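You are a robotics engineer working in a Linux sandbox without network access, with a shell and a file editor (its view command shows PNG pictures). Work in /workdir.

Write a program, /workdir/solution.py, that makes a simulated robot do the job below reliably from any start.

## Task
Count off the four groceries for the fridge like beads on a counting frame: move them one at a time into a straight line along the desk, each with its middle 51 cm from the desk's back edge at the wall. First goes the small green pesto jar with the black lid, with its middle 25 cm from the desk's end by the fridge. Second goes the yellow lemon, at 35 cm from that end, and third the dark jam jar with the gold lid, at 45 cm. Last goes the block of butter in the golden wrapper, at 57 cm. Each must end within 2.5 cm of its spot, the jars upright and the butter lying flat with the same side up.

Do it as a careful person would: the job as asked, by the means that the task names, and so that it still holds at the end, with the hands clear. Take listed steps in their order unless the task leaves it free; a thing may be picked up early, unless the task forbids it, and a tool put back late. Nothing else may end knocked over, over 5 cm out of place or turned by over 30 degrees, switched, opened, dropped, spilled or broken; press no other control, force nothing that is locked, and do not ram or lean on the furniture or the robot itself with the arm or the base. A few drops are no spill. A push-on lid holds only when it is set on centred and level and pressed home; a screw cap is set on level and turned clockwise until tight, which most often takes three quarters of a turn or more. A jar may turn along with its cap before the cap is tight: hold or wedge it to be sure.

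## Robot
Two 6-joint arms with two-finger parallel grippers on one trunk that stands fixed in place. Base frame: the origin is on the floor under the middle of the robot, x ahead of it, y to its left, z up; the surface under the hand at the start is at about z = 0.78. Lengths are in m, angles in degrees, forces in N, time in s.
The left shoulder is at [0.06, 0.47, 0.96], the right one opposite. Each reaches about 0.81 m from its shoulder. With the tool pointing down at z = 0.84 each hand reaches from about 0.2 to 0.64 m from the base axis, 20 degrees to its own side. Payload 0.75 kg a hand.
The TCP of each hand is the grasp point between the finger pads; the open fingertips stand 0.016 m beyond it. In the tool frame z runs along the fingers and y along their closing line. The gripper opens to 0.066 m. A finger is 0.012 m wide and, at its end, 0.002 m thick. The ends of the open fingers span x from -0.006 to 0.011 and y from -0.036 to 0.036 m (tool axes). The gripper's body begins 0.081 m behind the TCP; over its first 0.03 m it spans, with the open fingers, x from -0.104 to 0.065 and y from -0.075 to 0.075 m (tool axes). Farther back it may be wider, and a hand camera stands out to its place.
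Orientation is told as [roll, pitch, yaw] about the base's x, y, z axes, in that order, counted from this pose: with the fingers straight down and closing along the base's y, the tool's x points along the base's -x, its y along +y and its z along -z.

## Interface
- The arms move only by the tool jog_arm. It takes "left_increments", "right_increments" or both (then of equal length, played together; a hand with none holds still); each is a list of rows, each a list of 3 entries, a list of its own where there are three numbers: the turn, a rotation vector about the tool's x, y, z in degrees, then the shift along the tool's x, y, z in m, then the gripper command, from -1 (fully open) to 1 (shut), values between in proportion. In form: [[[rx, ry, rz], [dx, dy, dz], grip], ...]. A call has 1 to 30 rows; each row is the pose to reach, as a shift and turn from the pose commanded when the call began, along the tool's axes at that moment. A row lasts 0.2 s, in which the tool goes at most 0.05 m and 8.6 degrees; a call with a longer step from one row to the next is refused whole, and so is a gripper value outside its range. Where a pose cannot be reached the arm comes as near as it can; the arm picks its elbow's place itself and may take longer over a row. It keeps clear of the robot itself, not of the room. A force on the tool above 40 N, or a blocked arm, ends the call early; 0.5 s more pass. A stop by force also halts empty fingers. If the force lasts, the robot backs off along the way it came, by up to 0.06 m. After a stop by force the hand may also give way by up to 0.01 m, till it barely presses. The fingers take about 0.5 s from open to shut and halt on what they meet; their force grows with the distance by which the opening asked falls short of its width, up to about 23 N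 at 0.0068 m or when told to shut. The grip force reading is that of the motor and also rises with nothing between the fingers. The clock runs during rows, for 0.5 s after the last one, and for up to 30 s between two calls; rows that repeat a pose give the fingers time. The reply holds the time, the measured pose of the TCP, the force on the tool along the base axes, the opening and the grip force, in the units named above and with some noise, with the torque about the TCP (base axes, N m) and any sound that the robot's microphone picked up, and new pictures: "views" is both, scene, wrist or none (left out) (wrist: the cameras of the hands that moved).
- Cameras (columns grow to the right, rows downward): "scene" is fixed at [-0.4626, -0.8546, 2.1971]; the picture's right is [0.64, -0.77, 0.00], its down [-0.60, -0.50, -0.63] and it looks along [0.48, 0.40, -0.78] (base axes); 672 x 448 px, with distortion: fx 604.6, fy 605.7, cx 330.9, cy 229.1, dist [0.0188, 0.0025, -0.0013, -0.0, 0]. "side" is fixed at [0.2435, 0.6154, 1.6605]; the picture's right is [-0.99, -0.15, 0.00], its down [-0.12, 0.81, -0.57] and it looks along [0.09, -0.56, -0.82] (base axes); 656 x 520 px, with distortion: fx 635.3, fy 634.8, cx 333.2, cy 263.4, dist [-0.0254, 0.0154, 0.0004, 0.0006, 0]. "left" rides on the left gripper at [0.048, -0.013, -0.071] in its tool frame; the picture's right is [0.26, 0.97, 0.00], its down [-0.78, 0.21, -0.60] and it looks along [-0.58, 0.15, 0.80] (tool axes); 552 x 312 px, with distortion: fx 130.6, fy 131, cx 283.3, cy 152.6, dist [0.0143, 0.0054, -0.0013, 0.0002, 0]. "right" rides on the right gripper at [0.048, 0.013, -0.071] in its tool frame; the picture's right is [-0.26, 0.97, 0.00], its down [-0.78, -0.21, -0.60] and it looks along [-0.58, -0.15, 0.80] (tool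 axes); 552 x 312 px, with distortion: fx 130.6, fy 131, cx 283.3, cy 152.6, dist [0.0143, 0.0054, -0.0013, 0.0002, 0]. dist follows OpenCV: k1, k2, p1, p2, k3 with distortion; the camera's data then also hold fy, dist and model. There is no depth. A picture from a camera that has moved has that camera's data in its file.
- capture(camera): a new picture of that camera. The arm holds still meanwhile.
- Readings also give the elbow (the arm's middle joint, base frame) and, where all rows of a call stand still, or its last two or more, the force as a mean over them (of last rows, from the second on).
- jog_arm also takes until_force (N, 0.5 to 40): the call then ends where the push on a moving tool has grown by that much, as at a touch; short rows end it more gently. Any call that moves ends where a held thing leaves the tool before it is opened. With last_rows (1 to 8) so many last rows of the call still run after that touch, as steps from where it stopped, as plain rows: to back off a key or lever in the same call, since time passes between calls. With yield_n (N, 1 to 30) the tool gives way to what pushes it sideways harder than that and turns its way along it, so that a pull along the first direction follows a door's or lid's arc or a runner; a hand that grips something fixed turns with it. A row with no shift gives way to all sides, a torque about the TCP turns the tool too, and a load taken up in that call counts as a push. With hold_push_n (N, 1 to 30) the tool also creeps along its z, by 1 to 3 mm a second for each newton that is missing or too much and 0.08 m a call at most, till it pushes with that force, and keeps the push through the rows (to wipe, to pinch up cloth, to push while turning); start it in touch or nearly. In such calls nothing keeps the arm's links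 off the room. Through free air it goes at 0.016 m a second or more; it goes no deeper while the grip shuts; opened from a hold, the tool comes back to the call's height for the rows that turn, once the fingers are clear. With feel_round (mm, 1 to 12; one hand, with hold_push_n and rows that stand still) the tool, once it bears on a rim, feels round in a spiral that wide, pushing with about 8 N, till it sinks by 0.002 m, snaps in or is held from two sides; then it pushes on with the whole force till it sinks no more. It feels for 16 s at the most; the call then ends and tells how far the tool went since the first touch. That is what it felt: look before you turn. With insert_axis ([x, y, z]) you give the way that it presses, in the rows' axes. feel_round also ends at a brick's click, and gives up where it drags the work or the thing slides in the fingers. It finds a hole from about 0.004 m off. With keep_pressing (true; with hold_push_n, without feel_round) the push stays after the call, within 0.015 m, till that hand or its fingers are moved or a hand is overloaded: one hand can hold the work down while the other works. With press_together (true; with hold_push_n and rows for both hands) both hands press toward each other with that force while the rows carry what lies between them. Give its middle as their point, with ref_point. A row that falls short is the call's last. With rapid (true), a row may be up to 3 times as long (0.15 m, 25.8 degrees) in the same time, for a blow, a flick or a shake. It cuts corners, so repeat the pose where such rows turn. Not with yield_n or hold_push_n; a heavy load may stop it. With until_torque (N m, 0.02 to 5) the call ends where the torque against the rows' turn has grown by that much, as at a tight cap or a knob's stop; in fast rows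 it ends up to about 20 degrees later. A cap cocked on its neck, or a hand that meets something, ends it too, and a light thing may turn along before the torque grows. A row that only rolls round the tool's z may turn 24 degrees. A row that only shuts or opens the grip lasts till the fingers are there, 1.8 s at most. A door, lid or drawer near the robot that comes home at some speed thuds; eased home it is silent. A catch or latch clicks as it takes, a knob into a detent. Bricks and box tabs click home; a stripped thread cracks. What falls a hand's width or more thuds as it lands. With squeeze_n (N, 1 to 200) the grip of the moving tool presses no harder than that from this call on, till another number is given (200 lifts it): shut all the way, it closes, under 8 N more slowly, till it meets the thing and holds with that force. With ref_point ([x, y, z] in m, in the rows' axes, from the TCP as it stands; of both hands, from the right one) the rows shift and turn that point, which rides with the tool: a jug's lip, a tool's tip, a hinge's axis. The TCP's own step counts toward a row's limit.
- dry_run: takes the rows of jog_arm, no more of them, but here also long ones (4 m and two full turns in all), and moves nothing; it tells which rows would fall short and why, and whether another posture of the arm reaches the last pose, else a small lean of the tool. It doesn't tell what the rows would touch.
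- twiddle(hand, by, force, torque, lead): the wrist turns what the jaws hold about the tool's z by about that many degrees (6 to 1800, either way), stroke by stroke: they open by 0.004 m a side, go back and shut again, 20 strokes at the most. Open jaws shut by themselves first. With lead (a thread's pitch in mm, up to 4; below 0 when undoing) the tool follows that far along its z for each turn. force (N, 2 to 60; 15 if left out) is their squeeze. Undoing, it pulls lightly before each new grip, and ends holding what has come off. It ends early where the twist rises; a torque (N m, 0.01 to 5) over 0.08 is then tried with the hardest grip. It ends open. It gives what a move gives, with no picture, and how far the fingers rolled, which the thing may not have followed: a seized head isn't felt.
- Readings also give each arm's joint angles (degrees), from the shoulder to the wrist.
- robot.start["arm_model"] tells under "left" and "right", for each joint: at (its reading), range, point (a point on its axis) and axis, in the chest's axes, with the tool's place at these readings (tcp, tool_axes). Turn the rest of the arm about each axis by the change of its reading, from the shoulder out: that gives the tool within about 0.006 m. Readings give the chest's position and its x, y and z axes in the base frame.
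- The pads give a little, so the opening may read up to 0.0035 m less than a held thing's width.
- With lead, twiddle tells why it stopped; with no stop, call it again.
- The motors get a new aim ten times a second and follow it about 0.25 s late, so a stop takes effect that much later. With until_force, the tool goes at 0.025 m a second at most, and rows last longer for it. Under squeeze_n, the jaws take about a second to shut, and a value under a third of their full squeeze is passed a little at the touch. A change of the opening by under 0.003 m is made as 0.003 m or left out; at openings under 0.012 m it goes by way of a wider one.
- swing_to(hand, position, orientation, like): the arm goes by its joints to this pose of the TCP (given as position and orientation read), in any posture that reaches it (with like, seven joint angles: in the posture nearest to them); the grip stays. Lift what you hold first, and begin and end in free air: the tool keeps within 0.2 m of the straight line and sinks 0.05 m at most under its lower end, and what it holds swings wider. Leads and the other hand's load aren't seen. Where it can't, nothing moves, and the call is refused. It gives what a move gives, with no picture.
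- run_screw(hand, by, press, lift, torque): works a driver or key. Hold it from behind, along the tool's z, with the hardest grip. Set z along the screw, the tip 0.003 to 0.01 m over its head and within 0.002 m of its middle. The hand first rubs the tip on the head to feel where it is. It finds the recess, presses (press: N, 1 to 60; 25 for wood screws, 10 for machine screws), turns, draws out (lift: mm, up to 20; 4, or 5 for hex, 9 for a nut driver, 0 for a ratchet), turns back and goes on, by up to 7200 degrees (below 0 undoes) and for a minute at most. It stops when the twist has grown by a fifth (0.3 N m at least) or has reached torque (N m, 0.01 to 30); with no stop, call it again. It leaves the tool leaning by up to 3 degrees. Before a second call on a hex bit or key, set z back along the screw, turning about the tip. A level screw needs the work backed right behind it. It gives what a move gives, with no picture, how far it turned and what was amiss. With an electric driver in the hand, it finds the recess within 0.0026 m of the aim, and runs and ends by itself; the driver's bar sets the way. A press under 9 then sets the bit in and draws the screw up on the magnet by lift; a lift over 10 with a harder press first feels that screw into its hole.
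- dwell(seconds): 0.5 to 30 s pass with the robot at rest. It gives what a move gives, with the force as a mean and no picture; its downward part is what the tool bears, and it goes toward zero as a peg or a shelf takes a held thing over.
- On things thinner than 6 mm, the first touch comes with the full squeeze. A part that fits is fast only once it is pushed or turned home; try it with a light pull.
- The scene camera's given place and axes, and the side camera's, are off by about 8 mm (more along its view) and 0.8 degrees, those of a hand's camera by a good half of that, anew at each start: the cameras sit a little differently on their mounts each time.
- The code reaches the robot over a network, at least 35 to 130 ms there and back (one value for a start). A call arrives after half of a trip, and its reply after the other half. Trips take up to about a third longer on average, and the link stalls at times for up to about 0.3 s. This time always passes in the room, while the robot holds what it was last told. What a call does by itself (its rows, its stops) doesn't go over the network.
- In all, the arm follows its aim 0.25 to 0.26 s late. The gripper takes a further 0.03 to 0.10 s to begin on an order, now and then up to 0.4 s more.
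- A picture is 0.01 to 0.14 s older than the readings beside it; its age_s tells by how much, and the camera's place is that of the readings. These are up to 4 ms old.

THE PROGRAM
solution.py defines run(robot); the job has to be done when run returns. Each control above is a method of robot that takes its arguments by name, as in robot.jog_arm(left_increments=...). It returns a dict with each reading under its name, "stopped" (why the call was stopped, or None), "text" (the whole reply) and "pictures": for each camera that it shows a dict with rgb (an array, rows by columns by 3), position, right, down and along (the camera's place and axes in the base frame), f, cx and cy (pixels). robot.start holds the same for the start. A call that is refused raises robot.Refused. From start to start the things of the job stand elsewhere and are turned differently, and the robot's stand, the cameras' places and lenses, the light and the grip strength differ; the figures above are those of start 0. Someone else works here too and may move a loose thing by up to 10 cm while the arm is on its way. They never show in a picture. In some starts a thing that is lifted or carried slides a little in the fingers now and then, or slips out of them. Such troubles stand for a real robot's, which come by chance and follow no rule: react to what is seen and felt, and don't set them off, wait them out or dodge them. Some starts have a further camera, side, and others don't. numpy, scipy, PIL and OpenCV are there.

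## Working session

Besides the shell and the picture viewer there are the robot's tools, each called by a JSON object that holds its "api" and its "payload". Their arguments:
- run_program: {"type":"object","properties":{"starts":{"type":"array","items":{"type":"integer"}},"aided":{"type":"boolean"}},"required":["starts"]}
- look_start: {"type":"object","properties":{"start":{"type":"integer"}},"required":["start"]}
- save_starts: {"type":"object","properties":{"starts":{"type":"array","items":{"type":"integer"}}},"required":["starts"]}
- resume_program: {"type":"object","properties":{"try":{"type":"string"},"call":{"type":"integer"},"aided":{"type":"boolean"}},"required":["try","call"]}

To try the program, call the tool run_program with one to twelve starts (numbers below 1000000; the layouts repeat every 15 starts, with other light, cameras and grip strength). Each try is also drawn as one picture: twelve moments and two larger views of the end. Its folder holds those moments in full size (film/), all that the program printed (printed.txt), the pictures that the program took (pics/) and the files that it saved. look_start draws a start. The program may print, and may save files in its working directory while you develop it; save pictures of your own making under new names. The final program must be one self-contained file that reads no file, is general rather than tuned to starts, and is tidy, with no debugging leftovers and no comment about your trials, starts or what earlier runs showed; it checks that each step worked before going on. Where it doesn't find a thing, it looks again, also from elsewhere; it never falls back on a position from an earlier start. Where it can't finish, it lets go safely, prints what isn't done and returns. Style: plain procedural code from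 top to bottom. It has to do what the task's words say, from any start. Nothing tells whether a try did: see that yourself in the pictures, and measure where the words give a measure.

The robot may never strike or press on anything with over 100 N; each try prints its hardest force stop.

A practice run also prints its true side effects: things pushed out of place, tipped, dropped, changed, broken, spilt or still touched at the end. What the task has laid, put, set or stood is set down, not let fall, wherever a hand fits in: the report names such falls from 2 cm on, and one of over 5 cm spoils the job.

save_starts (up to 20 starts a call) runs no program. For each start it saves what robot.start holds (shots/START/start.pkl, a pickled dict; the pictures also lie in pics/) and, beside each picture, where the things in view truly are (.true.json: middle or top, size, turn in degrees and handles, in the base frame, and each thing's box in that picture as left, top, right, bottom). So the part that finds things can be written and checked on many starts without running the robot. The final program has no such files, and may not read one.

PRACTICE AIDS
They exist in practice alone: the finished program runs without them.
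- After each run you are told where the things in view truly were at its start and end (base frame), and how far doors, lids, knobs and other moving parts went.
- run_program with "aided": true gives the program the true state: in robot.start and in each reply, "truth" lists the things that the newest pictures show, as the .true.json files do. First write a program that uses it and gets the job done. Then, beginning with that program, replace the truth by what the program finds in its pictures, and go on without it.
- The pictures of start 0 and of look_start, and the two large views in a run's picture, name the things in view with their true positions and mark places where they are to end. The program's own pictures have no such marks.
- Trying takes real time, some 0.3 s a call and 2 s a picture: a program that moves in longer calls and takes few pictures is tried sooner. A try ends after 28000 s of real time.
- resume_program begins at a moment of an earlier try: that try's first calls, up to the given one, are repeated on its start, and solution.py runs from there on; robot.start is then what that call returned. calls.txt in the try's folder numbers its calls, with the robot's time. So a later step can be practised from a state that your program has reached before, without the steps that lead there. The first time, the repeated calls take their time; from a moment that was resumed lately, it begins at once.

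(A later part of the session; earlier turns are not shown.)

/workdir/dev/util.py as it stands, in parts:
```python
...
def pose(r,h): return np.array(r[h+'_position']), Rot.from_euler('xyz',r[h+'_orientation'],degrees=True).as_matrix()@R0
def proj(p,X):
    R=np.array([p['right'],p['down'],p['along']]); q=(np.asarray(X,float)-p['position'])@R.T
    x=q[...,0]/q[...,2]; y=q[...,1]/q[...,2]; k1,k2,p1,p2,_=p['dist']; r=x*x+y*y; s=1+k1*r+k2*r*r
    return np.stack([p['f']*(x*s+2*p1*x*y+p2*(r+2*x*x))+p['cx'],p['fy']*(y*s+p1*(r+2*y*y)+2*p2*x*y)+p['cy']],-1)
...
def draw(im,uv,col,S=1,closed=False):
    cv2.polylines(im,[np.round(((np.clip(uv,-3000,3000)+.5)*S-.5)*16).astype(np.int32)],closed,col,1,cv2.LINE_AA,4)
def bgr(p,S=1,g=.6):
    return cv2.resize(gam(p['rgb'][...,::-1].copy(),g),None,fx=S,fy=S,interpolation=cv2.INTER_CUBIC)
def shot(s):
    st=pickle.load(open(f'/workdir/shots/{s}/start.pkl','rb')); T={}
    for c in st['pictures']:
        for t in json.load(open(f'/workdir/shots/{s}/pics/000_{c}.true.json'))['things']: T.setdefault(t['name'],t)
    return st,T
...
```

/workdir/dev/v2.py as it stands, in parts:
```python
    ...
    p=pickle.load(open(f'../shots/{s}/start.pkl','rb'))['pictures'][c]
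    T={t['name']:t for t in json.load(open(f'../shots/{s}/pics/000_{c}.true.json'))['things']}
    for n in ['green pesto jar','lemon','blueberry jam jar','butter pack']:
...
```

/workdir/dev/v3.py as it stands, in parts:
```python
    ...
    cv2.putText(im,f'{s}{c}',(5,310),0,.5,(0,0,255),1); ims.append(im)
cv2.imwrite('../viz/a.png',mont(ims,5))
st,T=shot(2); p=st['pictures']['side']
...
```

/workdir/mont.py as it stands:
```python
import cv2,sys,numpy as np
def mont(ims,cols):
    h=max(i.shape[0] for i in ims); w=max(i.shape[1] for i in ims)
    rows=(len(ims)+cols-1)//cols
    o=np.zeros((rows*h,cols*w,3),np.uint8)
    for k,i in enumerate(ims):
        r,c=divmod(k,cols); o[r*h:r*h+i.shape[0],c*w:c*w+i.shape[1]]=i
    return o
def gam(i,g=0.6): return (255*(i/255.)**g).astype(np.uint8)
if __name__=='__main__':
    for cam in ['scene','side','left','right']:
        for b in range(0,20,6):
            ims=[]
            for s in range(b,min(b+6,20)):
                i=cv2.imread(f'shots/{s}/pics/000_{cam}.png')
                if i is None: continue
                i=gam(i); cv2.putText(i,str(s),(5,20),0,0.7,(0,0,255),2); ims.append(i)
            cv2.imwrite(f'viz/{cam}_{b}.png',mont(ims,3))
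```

{"api": "run_program", "payload": {"starts": [1,2,3,4,7,8,11,13], "aided": true}}

```text
start 1: the program ran to its end; ended at 57 s after 32 calls; force stops 0; side effects: none; picture: runs/004_start1/film.png
truly, at the start (base frame, m): green pesto jar middle [0.299, 0.068, 0.823], turned -166.0 degrees; desk top fridge end top [0.54, 0.01, 0.78], turned -90.0 degrees; lemon middle [0.221, -0.151, 0.808]; blueberry jam jar middle [0.518, -0.22, 0.831], turned 85.0 degrees; butter pack middle [0.332, -0.262, 0.8], turned 0.0 degrees; lid middle [0.299, 0.068, 0.863], turned -166.0 degrees; lid middle [0.518, -0.22, 0.879], turned 85.0 degrees
truly, at the end (base frame, m): green pesto jar middle [0.299, 0.068, 0.823], turned -166.0 degrees; desk top fridge end top [0.54, 0.01, 0.78], turned -90.0 degrees; lemon middle [0.221, -0.151, 0.808]; blueberry jam jar middle [0.518, -0.22, 0.831], turned 85.0 degrees; butter pack middle [0.332, -0.262, 0.8], turned 0.0 degrees; lid middle [0.58, -0.75, 0.978], turned -82.0 degrees; plum drink bottle middle [0.58, -0.75, 0.881], turned -82.0 degrees; lid middle [0.299, 0.068, 0.863], turned -166.0 degrees; blue rag middle [0.593, -0.521, 0.804], its own corners [[0.584, -0.484, 0.783], [0.534, -0.586, 0.783], [0.665, -0.565, 0.786], [0.567, -0.413, 0.783]], 31% lying open; top desk drawer middle [0.406, -0.569, 0.672], slid to 0.0 (shut 0.0, open 0.34)
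truly, parts that move: top desk drawer slides from 0 (shut) to 340 (open) mm: 0 at the start, 0 to 0 on the way, 0 at the end; wide desk drawer slides from 0 (shut) to 340 (open) mm: 0 at the start, 0 to 0 on the way, 0 at the end

start 2: the program ran to its end; ended at 61 s after 32 calls; force stops 0; side effects: none; picture: runs/004_start2/film.png
truly, at the start (base frame, m): green pesto jar middle [0.367, -0.125, 0.823], turned -74.0 degrees; desk top fridge end top [0.54, -0.09, 0.78], turned -90.0 degrees; lemon middle [0.232, -0.156, 0.808]; blueberry jam jar middle [0.501, -0.238, 0.831], turned 145.0 degrees; butter pack middle [0.267, -0.318, 0.8], turned 0.0 degrees; lid middle [0.367, -0.125, 0.863], turned -74.0 degrees; lid middle [0.501, -0.238, 0.879], turned 145.0 degrees; wide desk drawer middle [0.402, -0.076, 0.67], slid to 0.0 (shut 0.0, open 0.34); blue rag middle [0.593, -0.621, 0.804], its own corners [[0.584, -0.584, 0.783], [0.534, -0.686, 0.783], [0.665, -0.665, 0.786], [0.567, -0.513, 0.783]], 31% lying open
truly, at the end (base frame, m): green pesto jar middle [0.367, -0.125, 0.823], turned -74.0 degrees; desk top fridge end top [0.54, -0.09, 0.78], turned -90.0 degrees; lemon middle [0.232, -0.156, 0.808]; blueberry jam jar middle [0.501, -0.238, 0.831], turned 145.0 degrees; butter pack middle [0.267, -0.318, 0.8], turned 0.0 degrees; lid middle [0.58, -0.85, 0.978], turned -82.0 degrees; blue rag middle [0.593, -0.621, 0.804], its own corners [[0.584, -0.584, 0.783], [0.534, -0.686, 0.783], [0.665, -0.665, 0.786], [0.567, -0.513, 0.783]], 31% lying open; plum drink bottle middle [0.58, -0.85, 0.881], turned -82.0 degrees; top desk drawer middle [0.406, -0.669, 0.672], slid to 0.0 (shut 0.0, open 0.34)
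truly, parts that move: wide desk drawer slides from 0 (shut) to 340 (open) mm: 0 at the start, 0 to 0 on the way, 0 at the end; top desk drawer slides from 0 (shut) to 340 (open) mm: 0 at the start, 0 to 0 on the way, 0 at the end

start 3: the program ran to its end; ended at 59 s after 32 calls; force stops 0; side effects: none; picture: runs/004_start3/film.png
truly, at the start (base frame, m): green pesto jar middle [0.276, 0.017, 0.823], turned 71.0 degrees; desk top fridge end top [0.54, -0.04, 0.78], turned -90.0 degrees; lemon middle [0.412, -0.152, 0.808]; blueberry jam jar middle [0.54, -0.135, 0.831], turned -88.0 degrees; butter pack middle [0.423, -0.293, 0.8], turned 0.0 degrees; lid middle [0.276, 0.017, 0.863], turned 71.0 degrees; lid middle [0.54, -0.135, 0.879], turned -88.0 degrees
truly, at the end (base frame, m): green pesto jar middle [0.276, 0.017, 0.823], turned 71.0 degrees; desk top fridge end top [0.54, -0.04, 0.78], turned -90.0 degrees; lemon middle [0.412, -0.152, 0.808]; blueberry jam jar middle [0.54, -0.135, 0.831], turned -88.0 degrees; butter pack middle [0.423, -0.293, 0.8], turned 0.0 degrees; lid middle [0.58, -0.8, 0.978], turned -82.0 degrees; blue rag middle [0.593, -0.571, 0.804], its own corners [[0.584, -0.534, 0.783], [0.534, -0.636, 0.783], [0.665, -0.615, 0.786], [0.567, -0.463, 0.783]], 31% lying open; plum drink bottle middle [0.58, -0.8, 0.881], turned -82.0 degrees; top desk drawer middle [0.406, -0.619, 0.672], slid to 0.0 (shut 0.0, open 0.34)
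truly, parts that move: top desk drawer slides from 0 (shut) to 340 (open) mm: 0 at the start, 0 to 0 on the way, 0 at the end; wide desk drawer slides from 0 (shut) to 340 (open) mm: 0 at the start, 0 to 0 on the way, 0 at the end

start 4: the program ran to its end; ended at 59 s after 32 calls; force stops 0; side effects: none; picture: runs/004_start4/film.png
truly, at the start (base frame, m): green pesto jar middle [0.299, -0.079, 0.823], turned -83.0 degrees; desk top fridge end top [0.54, -0.09, 0.78], turned -90.0 degrees; lemon middle [0.219, -0.148, 0.808]; blueberry jam jar middle [0.442, -0.218, 0.831], turned -130.0 degrees; butter pack middle [0.268, -0.416, 0.8], turned 0.0 degrees; lid middle [0.299, -0.079, 0.863], turned -83.0 degrees; lid middle [0.442, -0.218, 0.879], turned -131.0 degrees; wide desk drawer middle [0.402, -0.076, 0.67], slid to 0.0 (shut 0.0, open 0.34); blue rag middle [0.593, -0.621, 0.804], its own corners [[0.584, -0.584, 0.783], [0.534, -0.686, 0.783], [0.665, -0.665, 0.786], [0.567, -0.512, 0.783]], 31% lying open; top desk drawer middle [0.406, -0.669, 0.672], slid to 0.0 (shut 0.0, open 0.34)
truly, at the end (base frame, m): green pesto jar middle [0.299, -0.079, 0.823], turned -83.0 degrees; desk top fridge end top [0.54, -0.09, 0.78], turned -90.0 degrees; lemon middle [0.219, -0.148, 0.808]; blueberry jam jar middle [0.442, -0.218, 0.831], turned -130.0 degrees; butter pack middle [0.268, -0.416, 0.8], turned 0.0 degrees; lid middle [0.58, -0.85, 0.978], turned -82.0 degrees; blue rag middle [0.593, -0.621, 0.804], its own corners [[0.584, -0.584, 0.783], [0.534, -0.686, 0.783], [0.665, -0.665, 0.786], [0.567, -0.512, 0.783]], 31% lying open; top desk drawer middle [0.406, -0.669, 0.672], slid to 0.0 (shut 0.0, open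 0.34); plum drink bottle middle [0.58, -0.85, 0.881], turned -82.0 degrees
truly, parts that move: wide desk drawer slides from 0 (shut) to 340 (open) mm: 0 at the start, 0 to 0 on the way, 0 at the end; top desk drawer slides from 0 (shut) to 340 (open) mm: 0 at the start, 0 to 0 on the way, 0 at the end

start 7: the program ran to its end; ended at 55 s after 32 calls; force stops 0; side effects: none; picture: runs/004_start7/film.png
truly, at the start (base frame, m): green pesto jar middle [0.318, 0.058, 0.823], turned 3.0 degrees; desk top fridge end top [0.54, -0.09, 0.78], turned -90.0 degrees; lemon middle [0.352, -0.167, 0.808]; blueberry jam jar middle [0.454, -0.27, 0.831], turned 103.0 degrees; butter pack middle [0.32, -0.351, 0.8], turned 0.0 degrees; lid middle [0.318, 0.058, 0.863], turned 3.0 degrees; lid middle [0.454, -0.27, 0.879], turned 103.0 degrees; blue rag middle [0.593, -0.621, 0.804], its own corners [[0.584, -0.584, 0.783], [0.534, -0.686, 0.783], [0.665, -0.665, 0.786], [0.567, -0.513, 0.783]], 31% lying open
truly, at the end (base frame, m): green pesto jar middle [0.318, 0.058, 0.823], turned 3.0 degrees; desk top fridge end top [0.54, -0.09, 0.78], turned -90.0 degrees; lemon middle [0.352, -0.167, 0.808]; blueberry jam jar middle [0.454, -0.27, 0.831], turned 103.0 degrees; butter pack middle [0.32, -0.351, 0.8], turned 0.0 degrees; lid middle [0.58, -0.85, 0.978], turned -82.0 degrees; blue rag middle [0.593, -0.621, 0.804], its own corners [[0.584, -0.584, 0.783], [0.534, -0.686, 0.783], [0.665, -0.665, 0.786], [0.567, -0.513, 0.783]], 31% lying open; lid middle [0.454, -0.27, 0.879], turned 103.0 degrees; lid middle [0.318, 0.058, 0.863], turned 3.0 degrees; plum drink bottle middle [0.58, -0.85, 0.881], turned -82.0 degrees; top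 desk drawer middle [0.406, -0.669, 0.672], slid to 0.0 (shut 0.0, open 0.34)
truly, parts that move: top desk drawer slides from 0 (shut) to 340 (open) mm: 0 at the start, 0 to 0 on the way, 0 at the end

start 8: the program ran to its end; ended at 56 s after 32 calls; force stops 0; side effects: none; picture: runs/004_start8/film.png
truly, at the start (base frame, m): green pesto jar middle [0.324, 0.059, 0.823], turned 46.0 degrees; desk top fridge end top [0.54, -0.04, 0.78], turned -90.0 degrees; lemon middle [0.331, -0.05, 0.808]; blueberry jam jar middle [0.617, -0.156, 0.831], turned 132.0 degrees; butter pack middle [0.392, -0.345, 0.8], turned 0.0 degrees; lid middle [0.324, 0.059, 0.863], turned 46.0 degrees; lid middle [0.617, -0.156, 0.879], turned 132.0 degrees
truly, at the end (base frame, m): green pesto jar middle [0.324, 0.059, 0.823], turned 46.0 degrees; desk top fridge end top [0.54, -0.04, 0.78], turned -90.0 degrees; lemon middle [0.331, -0.05, 0.808]; blueberry jam jar middle [0.617, -0.156, 0.831], turned 132.0 degrees; butter pack middle [0.392, -0.345, 0.8], turned 0.0 degrees; lid middle [0.58, -0.8, 0.978], turned -82.0 degrees; plum drink bottle middle [0.58, -0.8, 0.881], turned -82.0 degrees; blue rag middle [0.593, -0.571, 0.804], its own corners [[0.584, -0.534, 0.783], [0.534, -0.636, 0.783], [0.665, -0.615, 0.786], [0.567, -0.463, 0.783]], 31% lying open; lid middle [0.324, 0.059, 0.863], turned 46.0 degrees; top desk drawer middle [0.406, -0.619, 0.672], slid to 0.0 (shut 0.0, open 0.34)
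truly, parts that move: top desk drawer slides from 0 (shut) to 340 (open) mm: 0 at the start, 0 to 0 on the way, 0 at the end
right cmd [ 0.58  -0.177  1.007] err mm [  0.   0. -25.] None

start 11: the program ran to its end; ended at 59 s after 32 calls; force stops 0; side effects: none; picture: runs/004_start11/film.png
truly, at the start (base frame, m): green pesto jar middle [0.461, -0.077, 0.823], turned -129.0 degrees; desk top fridge end top [0.59, -0.09, 0.78], turned -90.0 degrees; lemon middle [0.459, -0.207, 0.808]; blueberry jam jar middle [0.602, -0.279, 0.831], turned 143.0 degrees; butter pack middle [0.414, -0.374, 0.8], turned 0.0 degrees; lid middle [0.461, -0.077, 0.863], turned -129.0 degrees; lid middle [0.602, -0.279, 0.879], turned 143.0 degrees; wide desk drawer middle [0.452, -0.076, 0.67], slid to 0.0 (shut 0.0, open 0.34)
truly, at the end (base frame, m): green pesto jar middle [0.461, -0.077, 0.823], turned -129.0 degrees; desk top fridge end top [0.59, -0.09, 0.78], turned -90.0 degrees; lemon middle [0.459, -0.207, 0.808]; blueberry jam jar middle [0.602, -0.279, 0.831], turned 143.0 degrees; butter pack middle [0.414, -0.374, 0.8], turned 0.0 degrees; lid middle [0.63, -0.85, 0.978], turned -82.0 degrees; blue rag middle [0.643, -0.621, 0.804], its own corners [[0.634, -0.584, 0.783], [0.584, -0.686, 0.783], [0.715, -0.665, 0.786], [0.617, -0.513, 0.783]], 31% lying open
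truly, parts that move: wide desk drawer slides from 0 (shut) to 340 (open) mm: 0 at the start, 0 to 0 on the way, 0 at the end; top desk drawer slides from 0 (shut) to 340 (open) mm: 0 at the start, 0 to 0 on the way, 0 at the end

start 13: the program ran to its end; ended at 59 s after 32 calls; force stops 0; side effects: none; picture: runs/004_start13/film.png
truly, at the start (base frame, m): green pesto jar middle [0.43, 0.014, 0.823], turned 140.0 degrees; desk top fridge end top [0.59, 0.01, 0.78], turned -90.0 degrees; lemon middle [0.357, -0.122, 0.808]; blueberry jam jar middle [0.62, -0.123, 0.831], turned 64.0 degrees; butter pack middle [0.283, -0.201, 0.8], turned 0.0 degrees; lid middle [0.43, 0.014, 0.863], turned 140.0 degrees; lid middle [0.62, -0.123, 0.879], turned 64.0 degrees; wide desk drawer middle [0.452, 0.024, 0.67], slid to 0.0 (shut 0.0, open 0.34)
truly, at the end (base frame, m): green pesto jar middle [0.43, 0.014, 0.823], turned 140.0 degrees; desk top fridge end top [0.59, 0.01, 0.78], turned -90.0 degrees; lemon middle [0.357, -0.122, 0.808]; blueberry jam jar middle [0.62, -0.123, 0.831], turned 64.0 degrees; butter pack middle [0.283, -0.201, 0.8], turned 0.0 degrees; lid middle [0.63, -0.75, 0.978], turned -82.0 degrees; plum drink bottle middle [0.63, -0.75, 0.881], turned -82.0 degrees
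truly, parts that move: wide desk drawer slides from 0 (shut) to 340 (open) mm: 0 at the start, 0 to 0 on the way, 0 at the end; top desk drawer slides from 0 (shut) to 340 (open) mm: 0 at the start, 0 to 0 on the way, 0 at the end
```

```bash
cd /workdir/dev; cat > v4.py <<'E'
from util import *
import collections
S=collections.defaultdict(list)
for s in range(40):
  st,T=shot(s)
  for c in ('scene','side'):
    p=st['pictures'][c]; im=cv2.GaussianBlur(p['rgb'].astype(np.float32),(0,0),.8)
    X,Y=np.meshgrid(np.arange(.25,.8,.01),np.arange(-.45,.3,.01)); uv=proj(p,np.stack([X,Y,X*0+.78],-1)).reshape(-1,2).round().astype(int)
    ok=(uv>=0).all(1)&(uv<im.shape[1::-1]).all(1); px=im[uv[ok,1],uv[ok,0]]; l=px.sum(1)
    desk=np.median(px[l>.6*np.percentile(l,80)],0); S['deskraw'].append(desk); n=im/desk
    for t in json.load(open(f'../shots/{s}/pics/000_{c}.true.json'))['things']:
        if 'box' not in t: continue
        name=t['name']+(str(t['size'][0]) if t['name']=='lid' else '')
        b=np.array(t['box'],float); cc=(b[:2]+b[2:])/2; h=(b[2:]-b[:2])*.25
        a=n[int(cc[1]-h[1]):int(cc[1]+h[1])+1,int(cc[0]-h[0]):int(cc[0]+h[0])+1].reshape(-1,3)
        if len(a): 
            m=np.median(a,0); S[name].append(np.r_[m,1-m[2]/m[:2].mean(),m[1]/m[0]])
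np.set_printoptions(precision=2,suppress=True,linewidth=200)
for k,v in S.items():
    if len(v)>30: print(k,len(v),*np.percentile(v,[3,15,50,85,100],axis=0).T)
ims=[]
for s in (1,7,13):
    L=pickle.load(open(f'../runs/004_start{s}/log.pkl','rb'))
    P=[(i,c,p) for i,(n,k,r) in enumerate(L) for c,p in r['pictures'].items() if c in('left','right') and i>0]
    for i,c,p in [P[j] for j in (0,1,3,4,5)]:
        im=bgr(p); cv2.putText(im,f'{s} {i} {c}',(5,300),0,.6,(0,0,255),2); ims.append(im)
cv2.imwrite('../viz/a.png',mont([ims[j*5+i] for i in range(5) for j in range(3)],3))
E
python3 v4.py
```

```text
deskraw 80 [ 72.16  74.97  83.16  89.57 103.16] [68.47 73.   78.75 84.78 94.68] [44.6  47.45 51.65 55.99 63.99]
green pesto jar 80 [0.12 0.19 0.36 0.7  0.95] [0.12 0.18 0.42 0.77 0.99] [0.1  0.17 0.28 0.77 1.08] [-0.1  -0.03  0.17  0.34  0.52] [0.94 0.99 1.09 1.2  1.29]
lemon 79 [0.97 1.2  1.28 1.36 1.44] [0.8  0.97 1.04 1.1  1.17] [0.06 0.06 0.08 0.12 0.2 ] [0.82 0.9  0.93 0.94 0.96] [0.8  0.81 0.81 0.82 0.97]
blueberry jam jar 80 [0.31 0.36 0.67 0.82 1.15] [0.26 0.32 0.56 0.68 0.94] [0.17 0.22 0.33 0.59 1.13] [-0.29 -0.2   0.34  0.67  0.75] [0.79 0.8  0.84 0.95 1.02]
butter pack 80 [0.76 0.83 0.94 1.09 1.65] [0.62 0.67 0.79 0.94 1.42] [0.08 0.11 0.34 0.57 0.97] [0.36 0.43 0.6  0.84 0.91] [0.8  0.82 0.84 0.86 0.89]
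lid0.051 80 [0.06 0.08 0.12 0.2  0.52] [0.06 0.08 0.12 0.19 0.52] [0.05 0.07 0.11 0.19 0.59] [-0.13 -0.05  0.05  0.18  0.31] [0.9  0.94 0.97 1.   1.09]
lid0.061 80 [0.58 0.67 0.75 0.9  1.48] [0.46 0.53 0.59 0.73 1.21] [0.13 0.16 0.2  0.29 0.57] [0.51 0.64 0.71 0.75 0.77] [0.78 0.79 0.79 0.81 0.94]
```

View /workdir/viz/a.png

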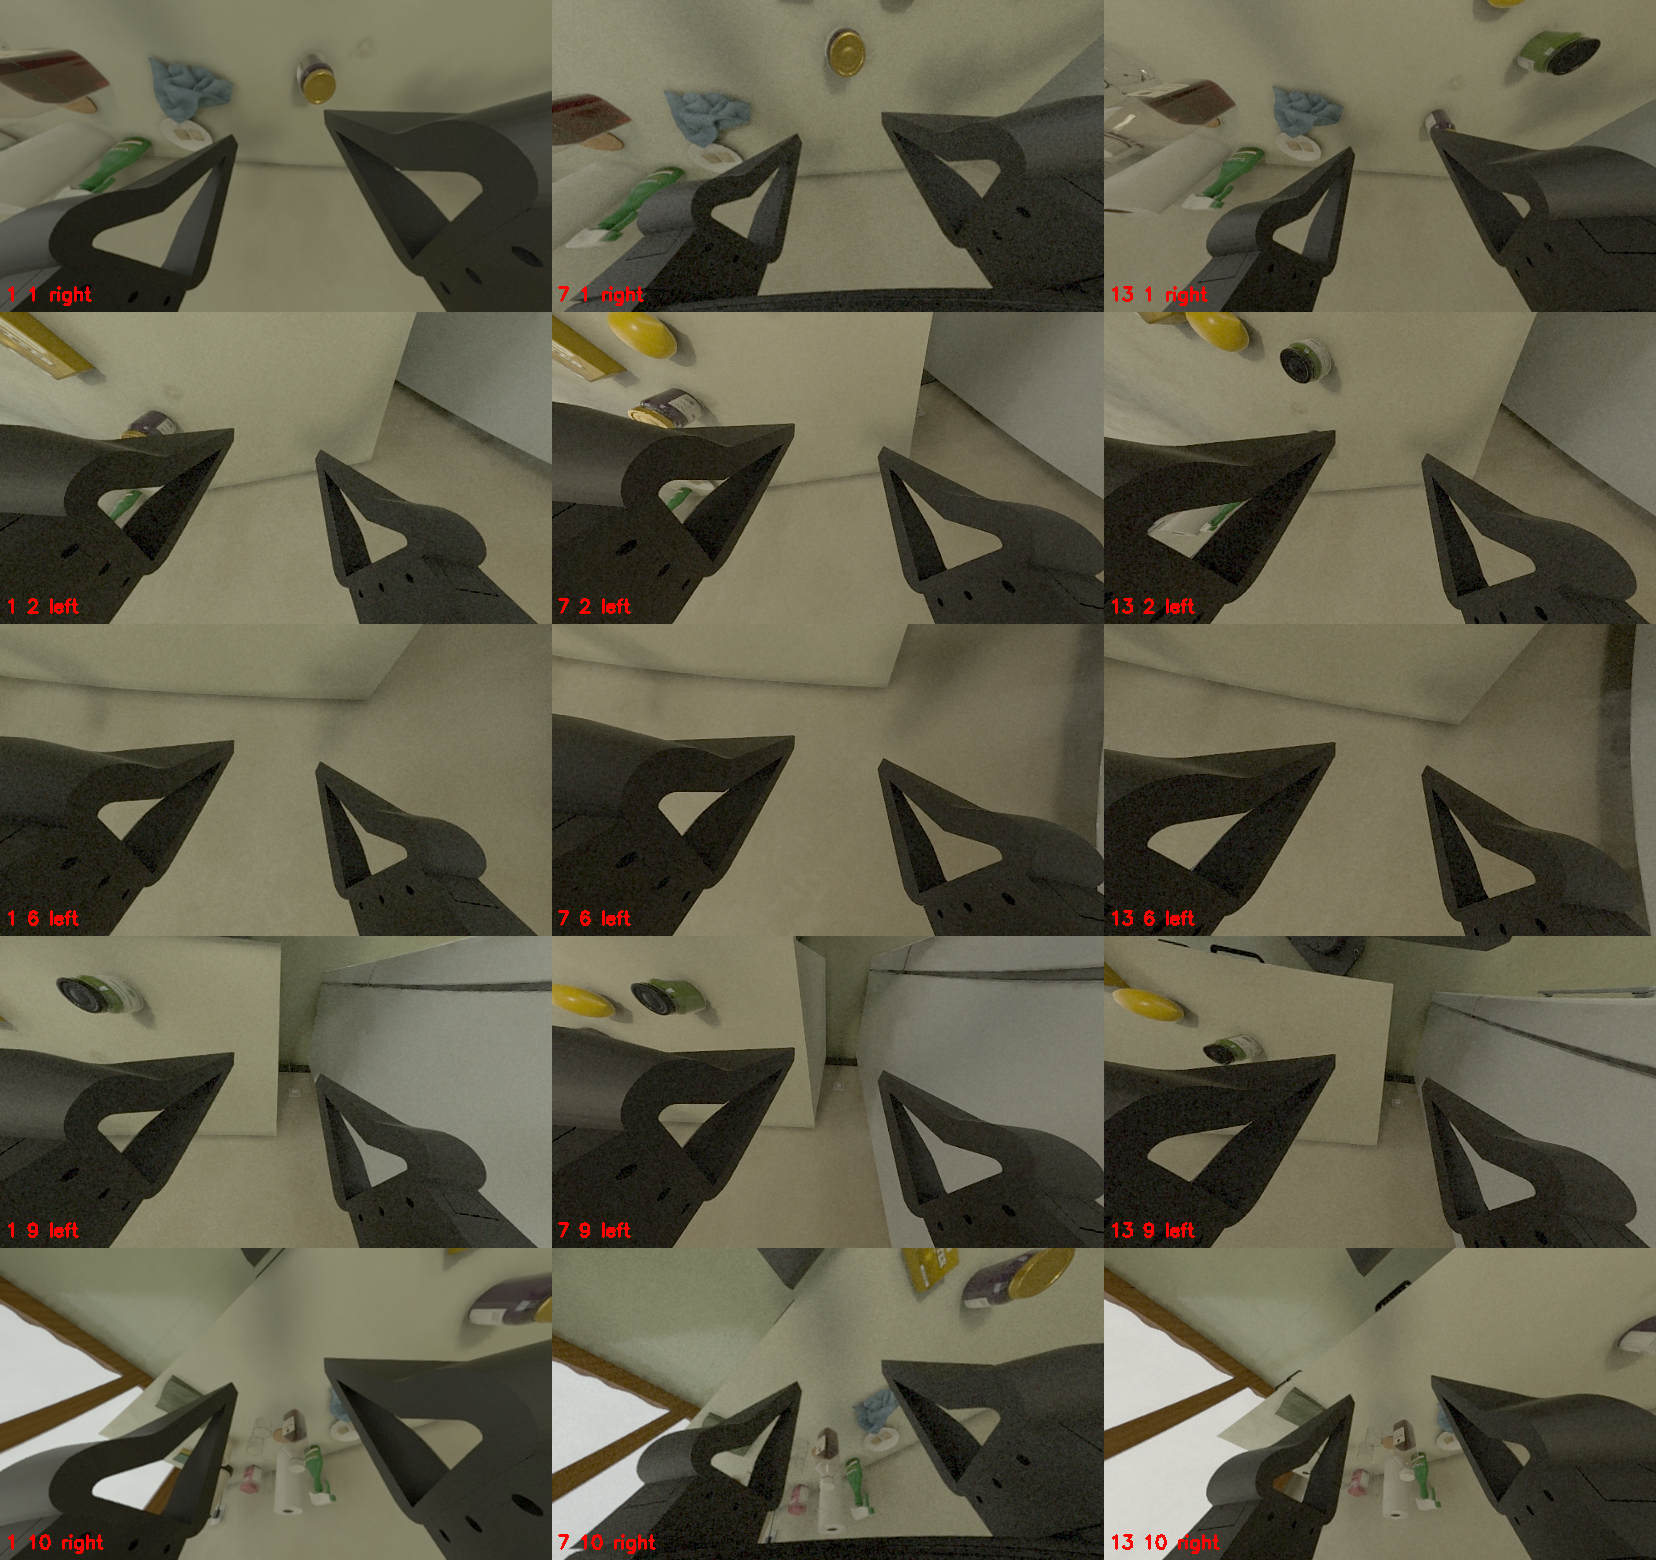

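```bash
cd /workdir/dev; cat > v5.py <<'E'
from util import *
ims=[]
for s,j in ((1,2),(1,3),(13,2),(13,3),(7,2),(7,3)):
    L=pickle.load(open(f'../runs/004_start{s}/log.pkl','rb'))
    P=[(r,c,p) for i,(n,k,r) in enumerate(L) for c,p in r['pictures'].items() if c in('left','right') and i>0]
    r,c,p=P[j]; im=bgr(p,5,.45); T,R=pose(r,c)
    for sg in(-1,1):
        draw(im,proj(p,T+np.array([[-.006,sg*.033,-.02],[-.006,sg*.033,.016],[.006,sg*.033,.016],[.006,sg*.036,.016]])@R.T),(255,0,255),5)
    if s==1:
        Rc=np.array([p['right'],p['down'],p['along']]); print(c,(R.T@(p['position']-T)).round(4),(Rc@R).round(3),p['f'],p['cx'],p['cy'])
    ims.append(im[90*5:180*5,195*5:375*5])
cv2.imwrite('../viz/a.png',mont(ims,2))
print([(round(shot(s)[0]['pictures']['left']['f']),shot(s)[0]['pictures']['left']['rgb'].shape[1]) for s in range(12)])
E
python3 v5.py
```

```text
right [ 0.0482  0.0128 -0.0704] [[-0.257  0.967  0.002]
 [-0.776 -0.205 -0.597]
 [-0.576 -0.154  0.802]] 130.6 283.3 152.6
left [ 0.0481 -0.0126 -0.07  ] [[ 0.256  0.967 -0.   ]
 [-0.776  0.206 -0.596]
 [-0.576  0.153  0.803]] 130.6 283.3 152.6
[(131, 552), (131, 552), (131, 552), (131, 552), (131, 552), (131, 552), (131, 552), (131, 552), (131, 552), (131, 552), (131, 552), (131, 552)]
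```

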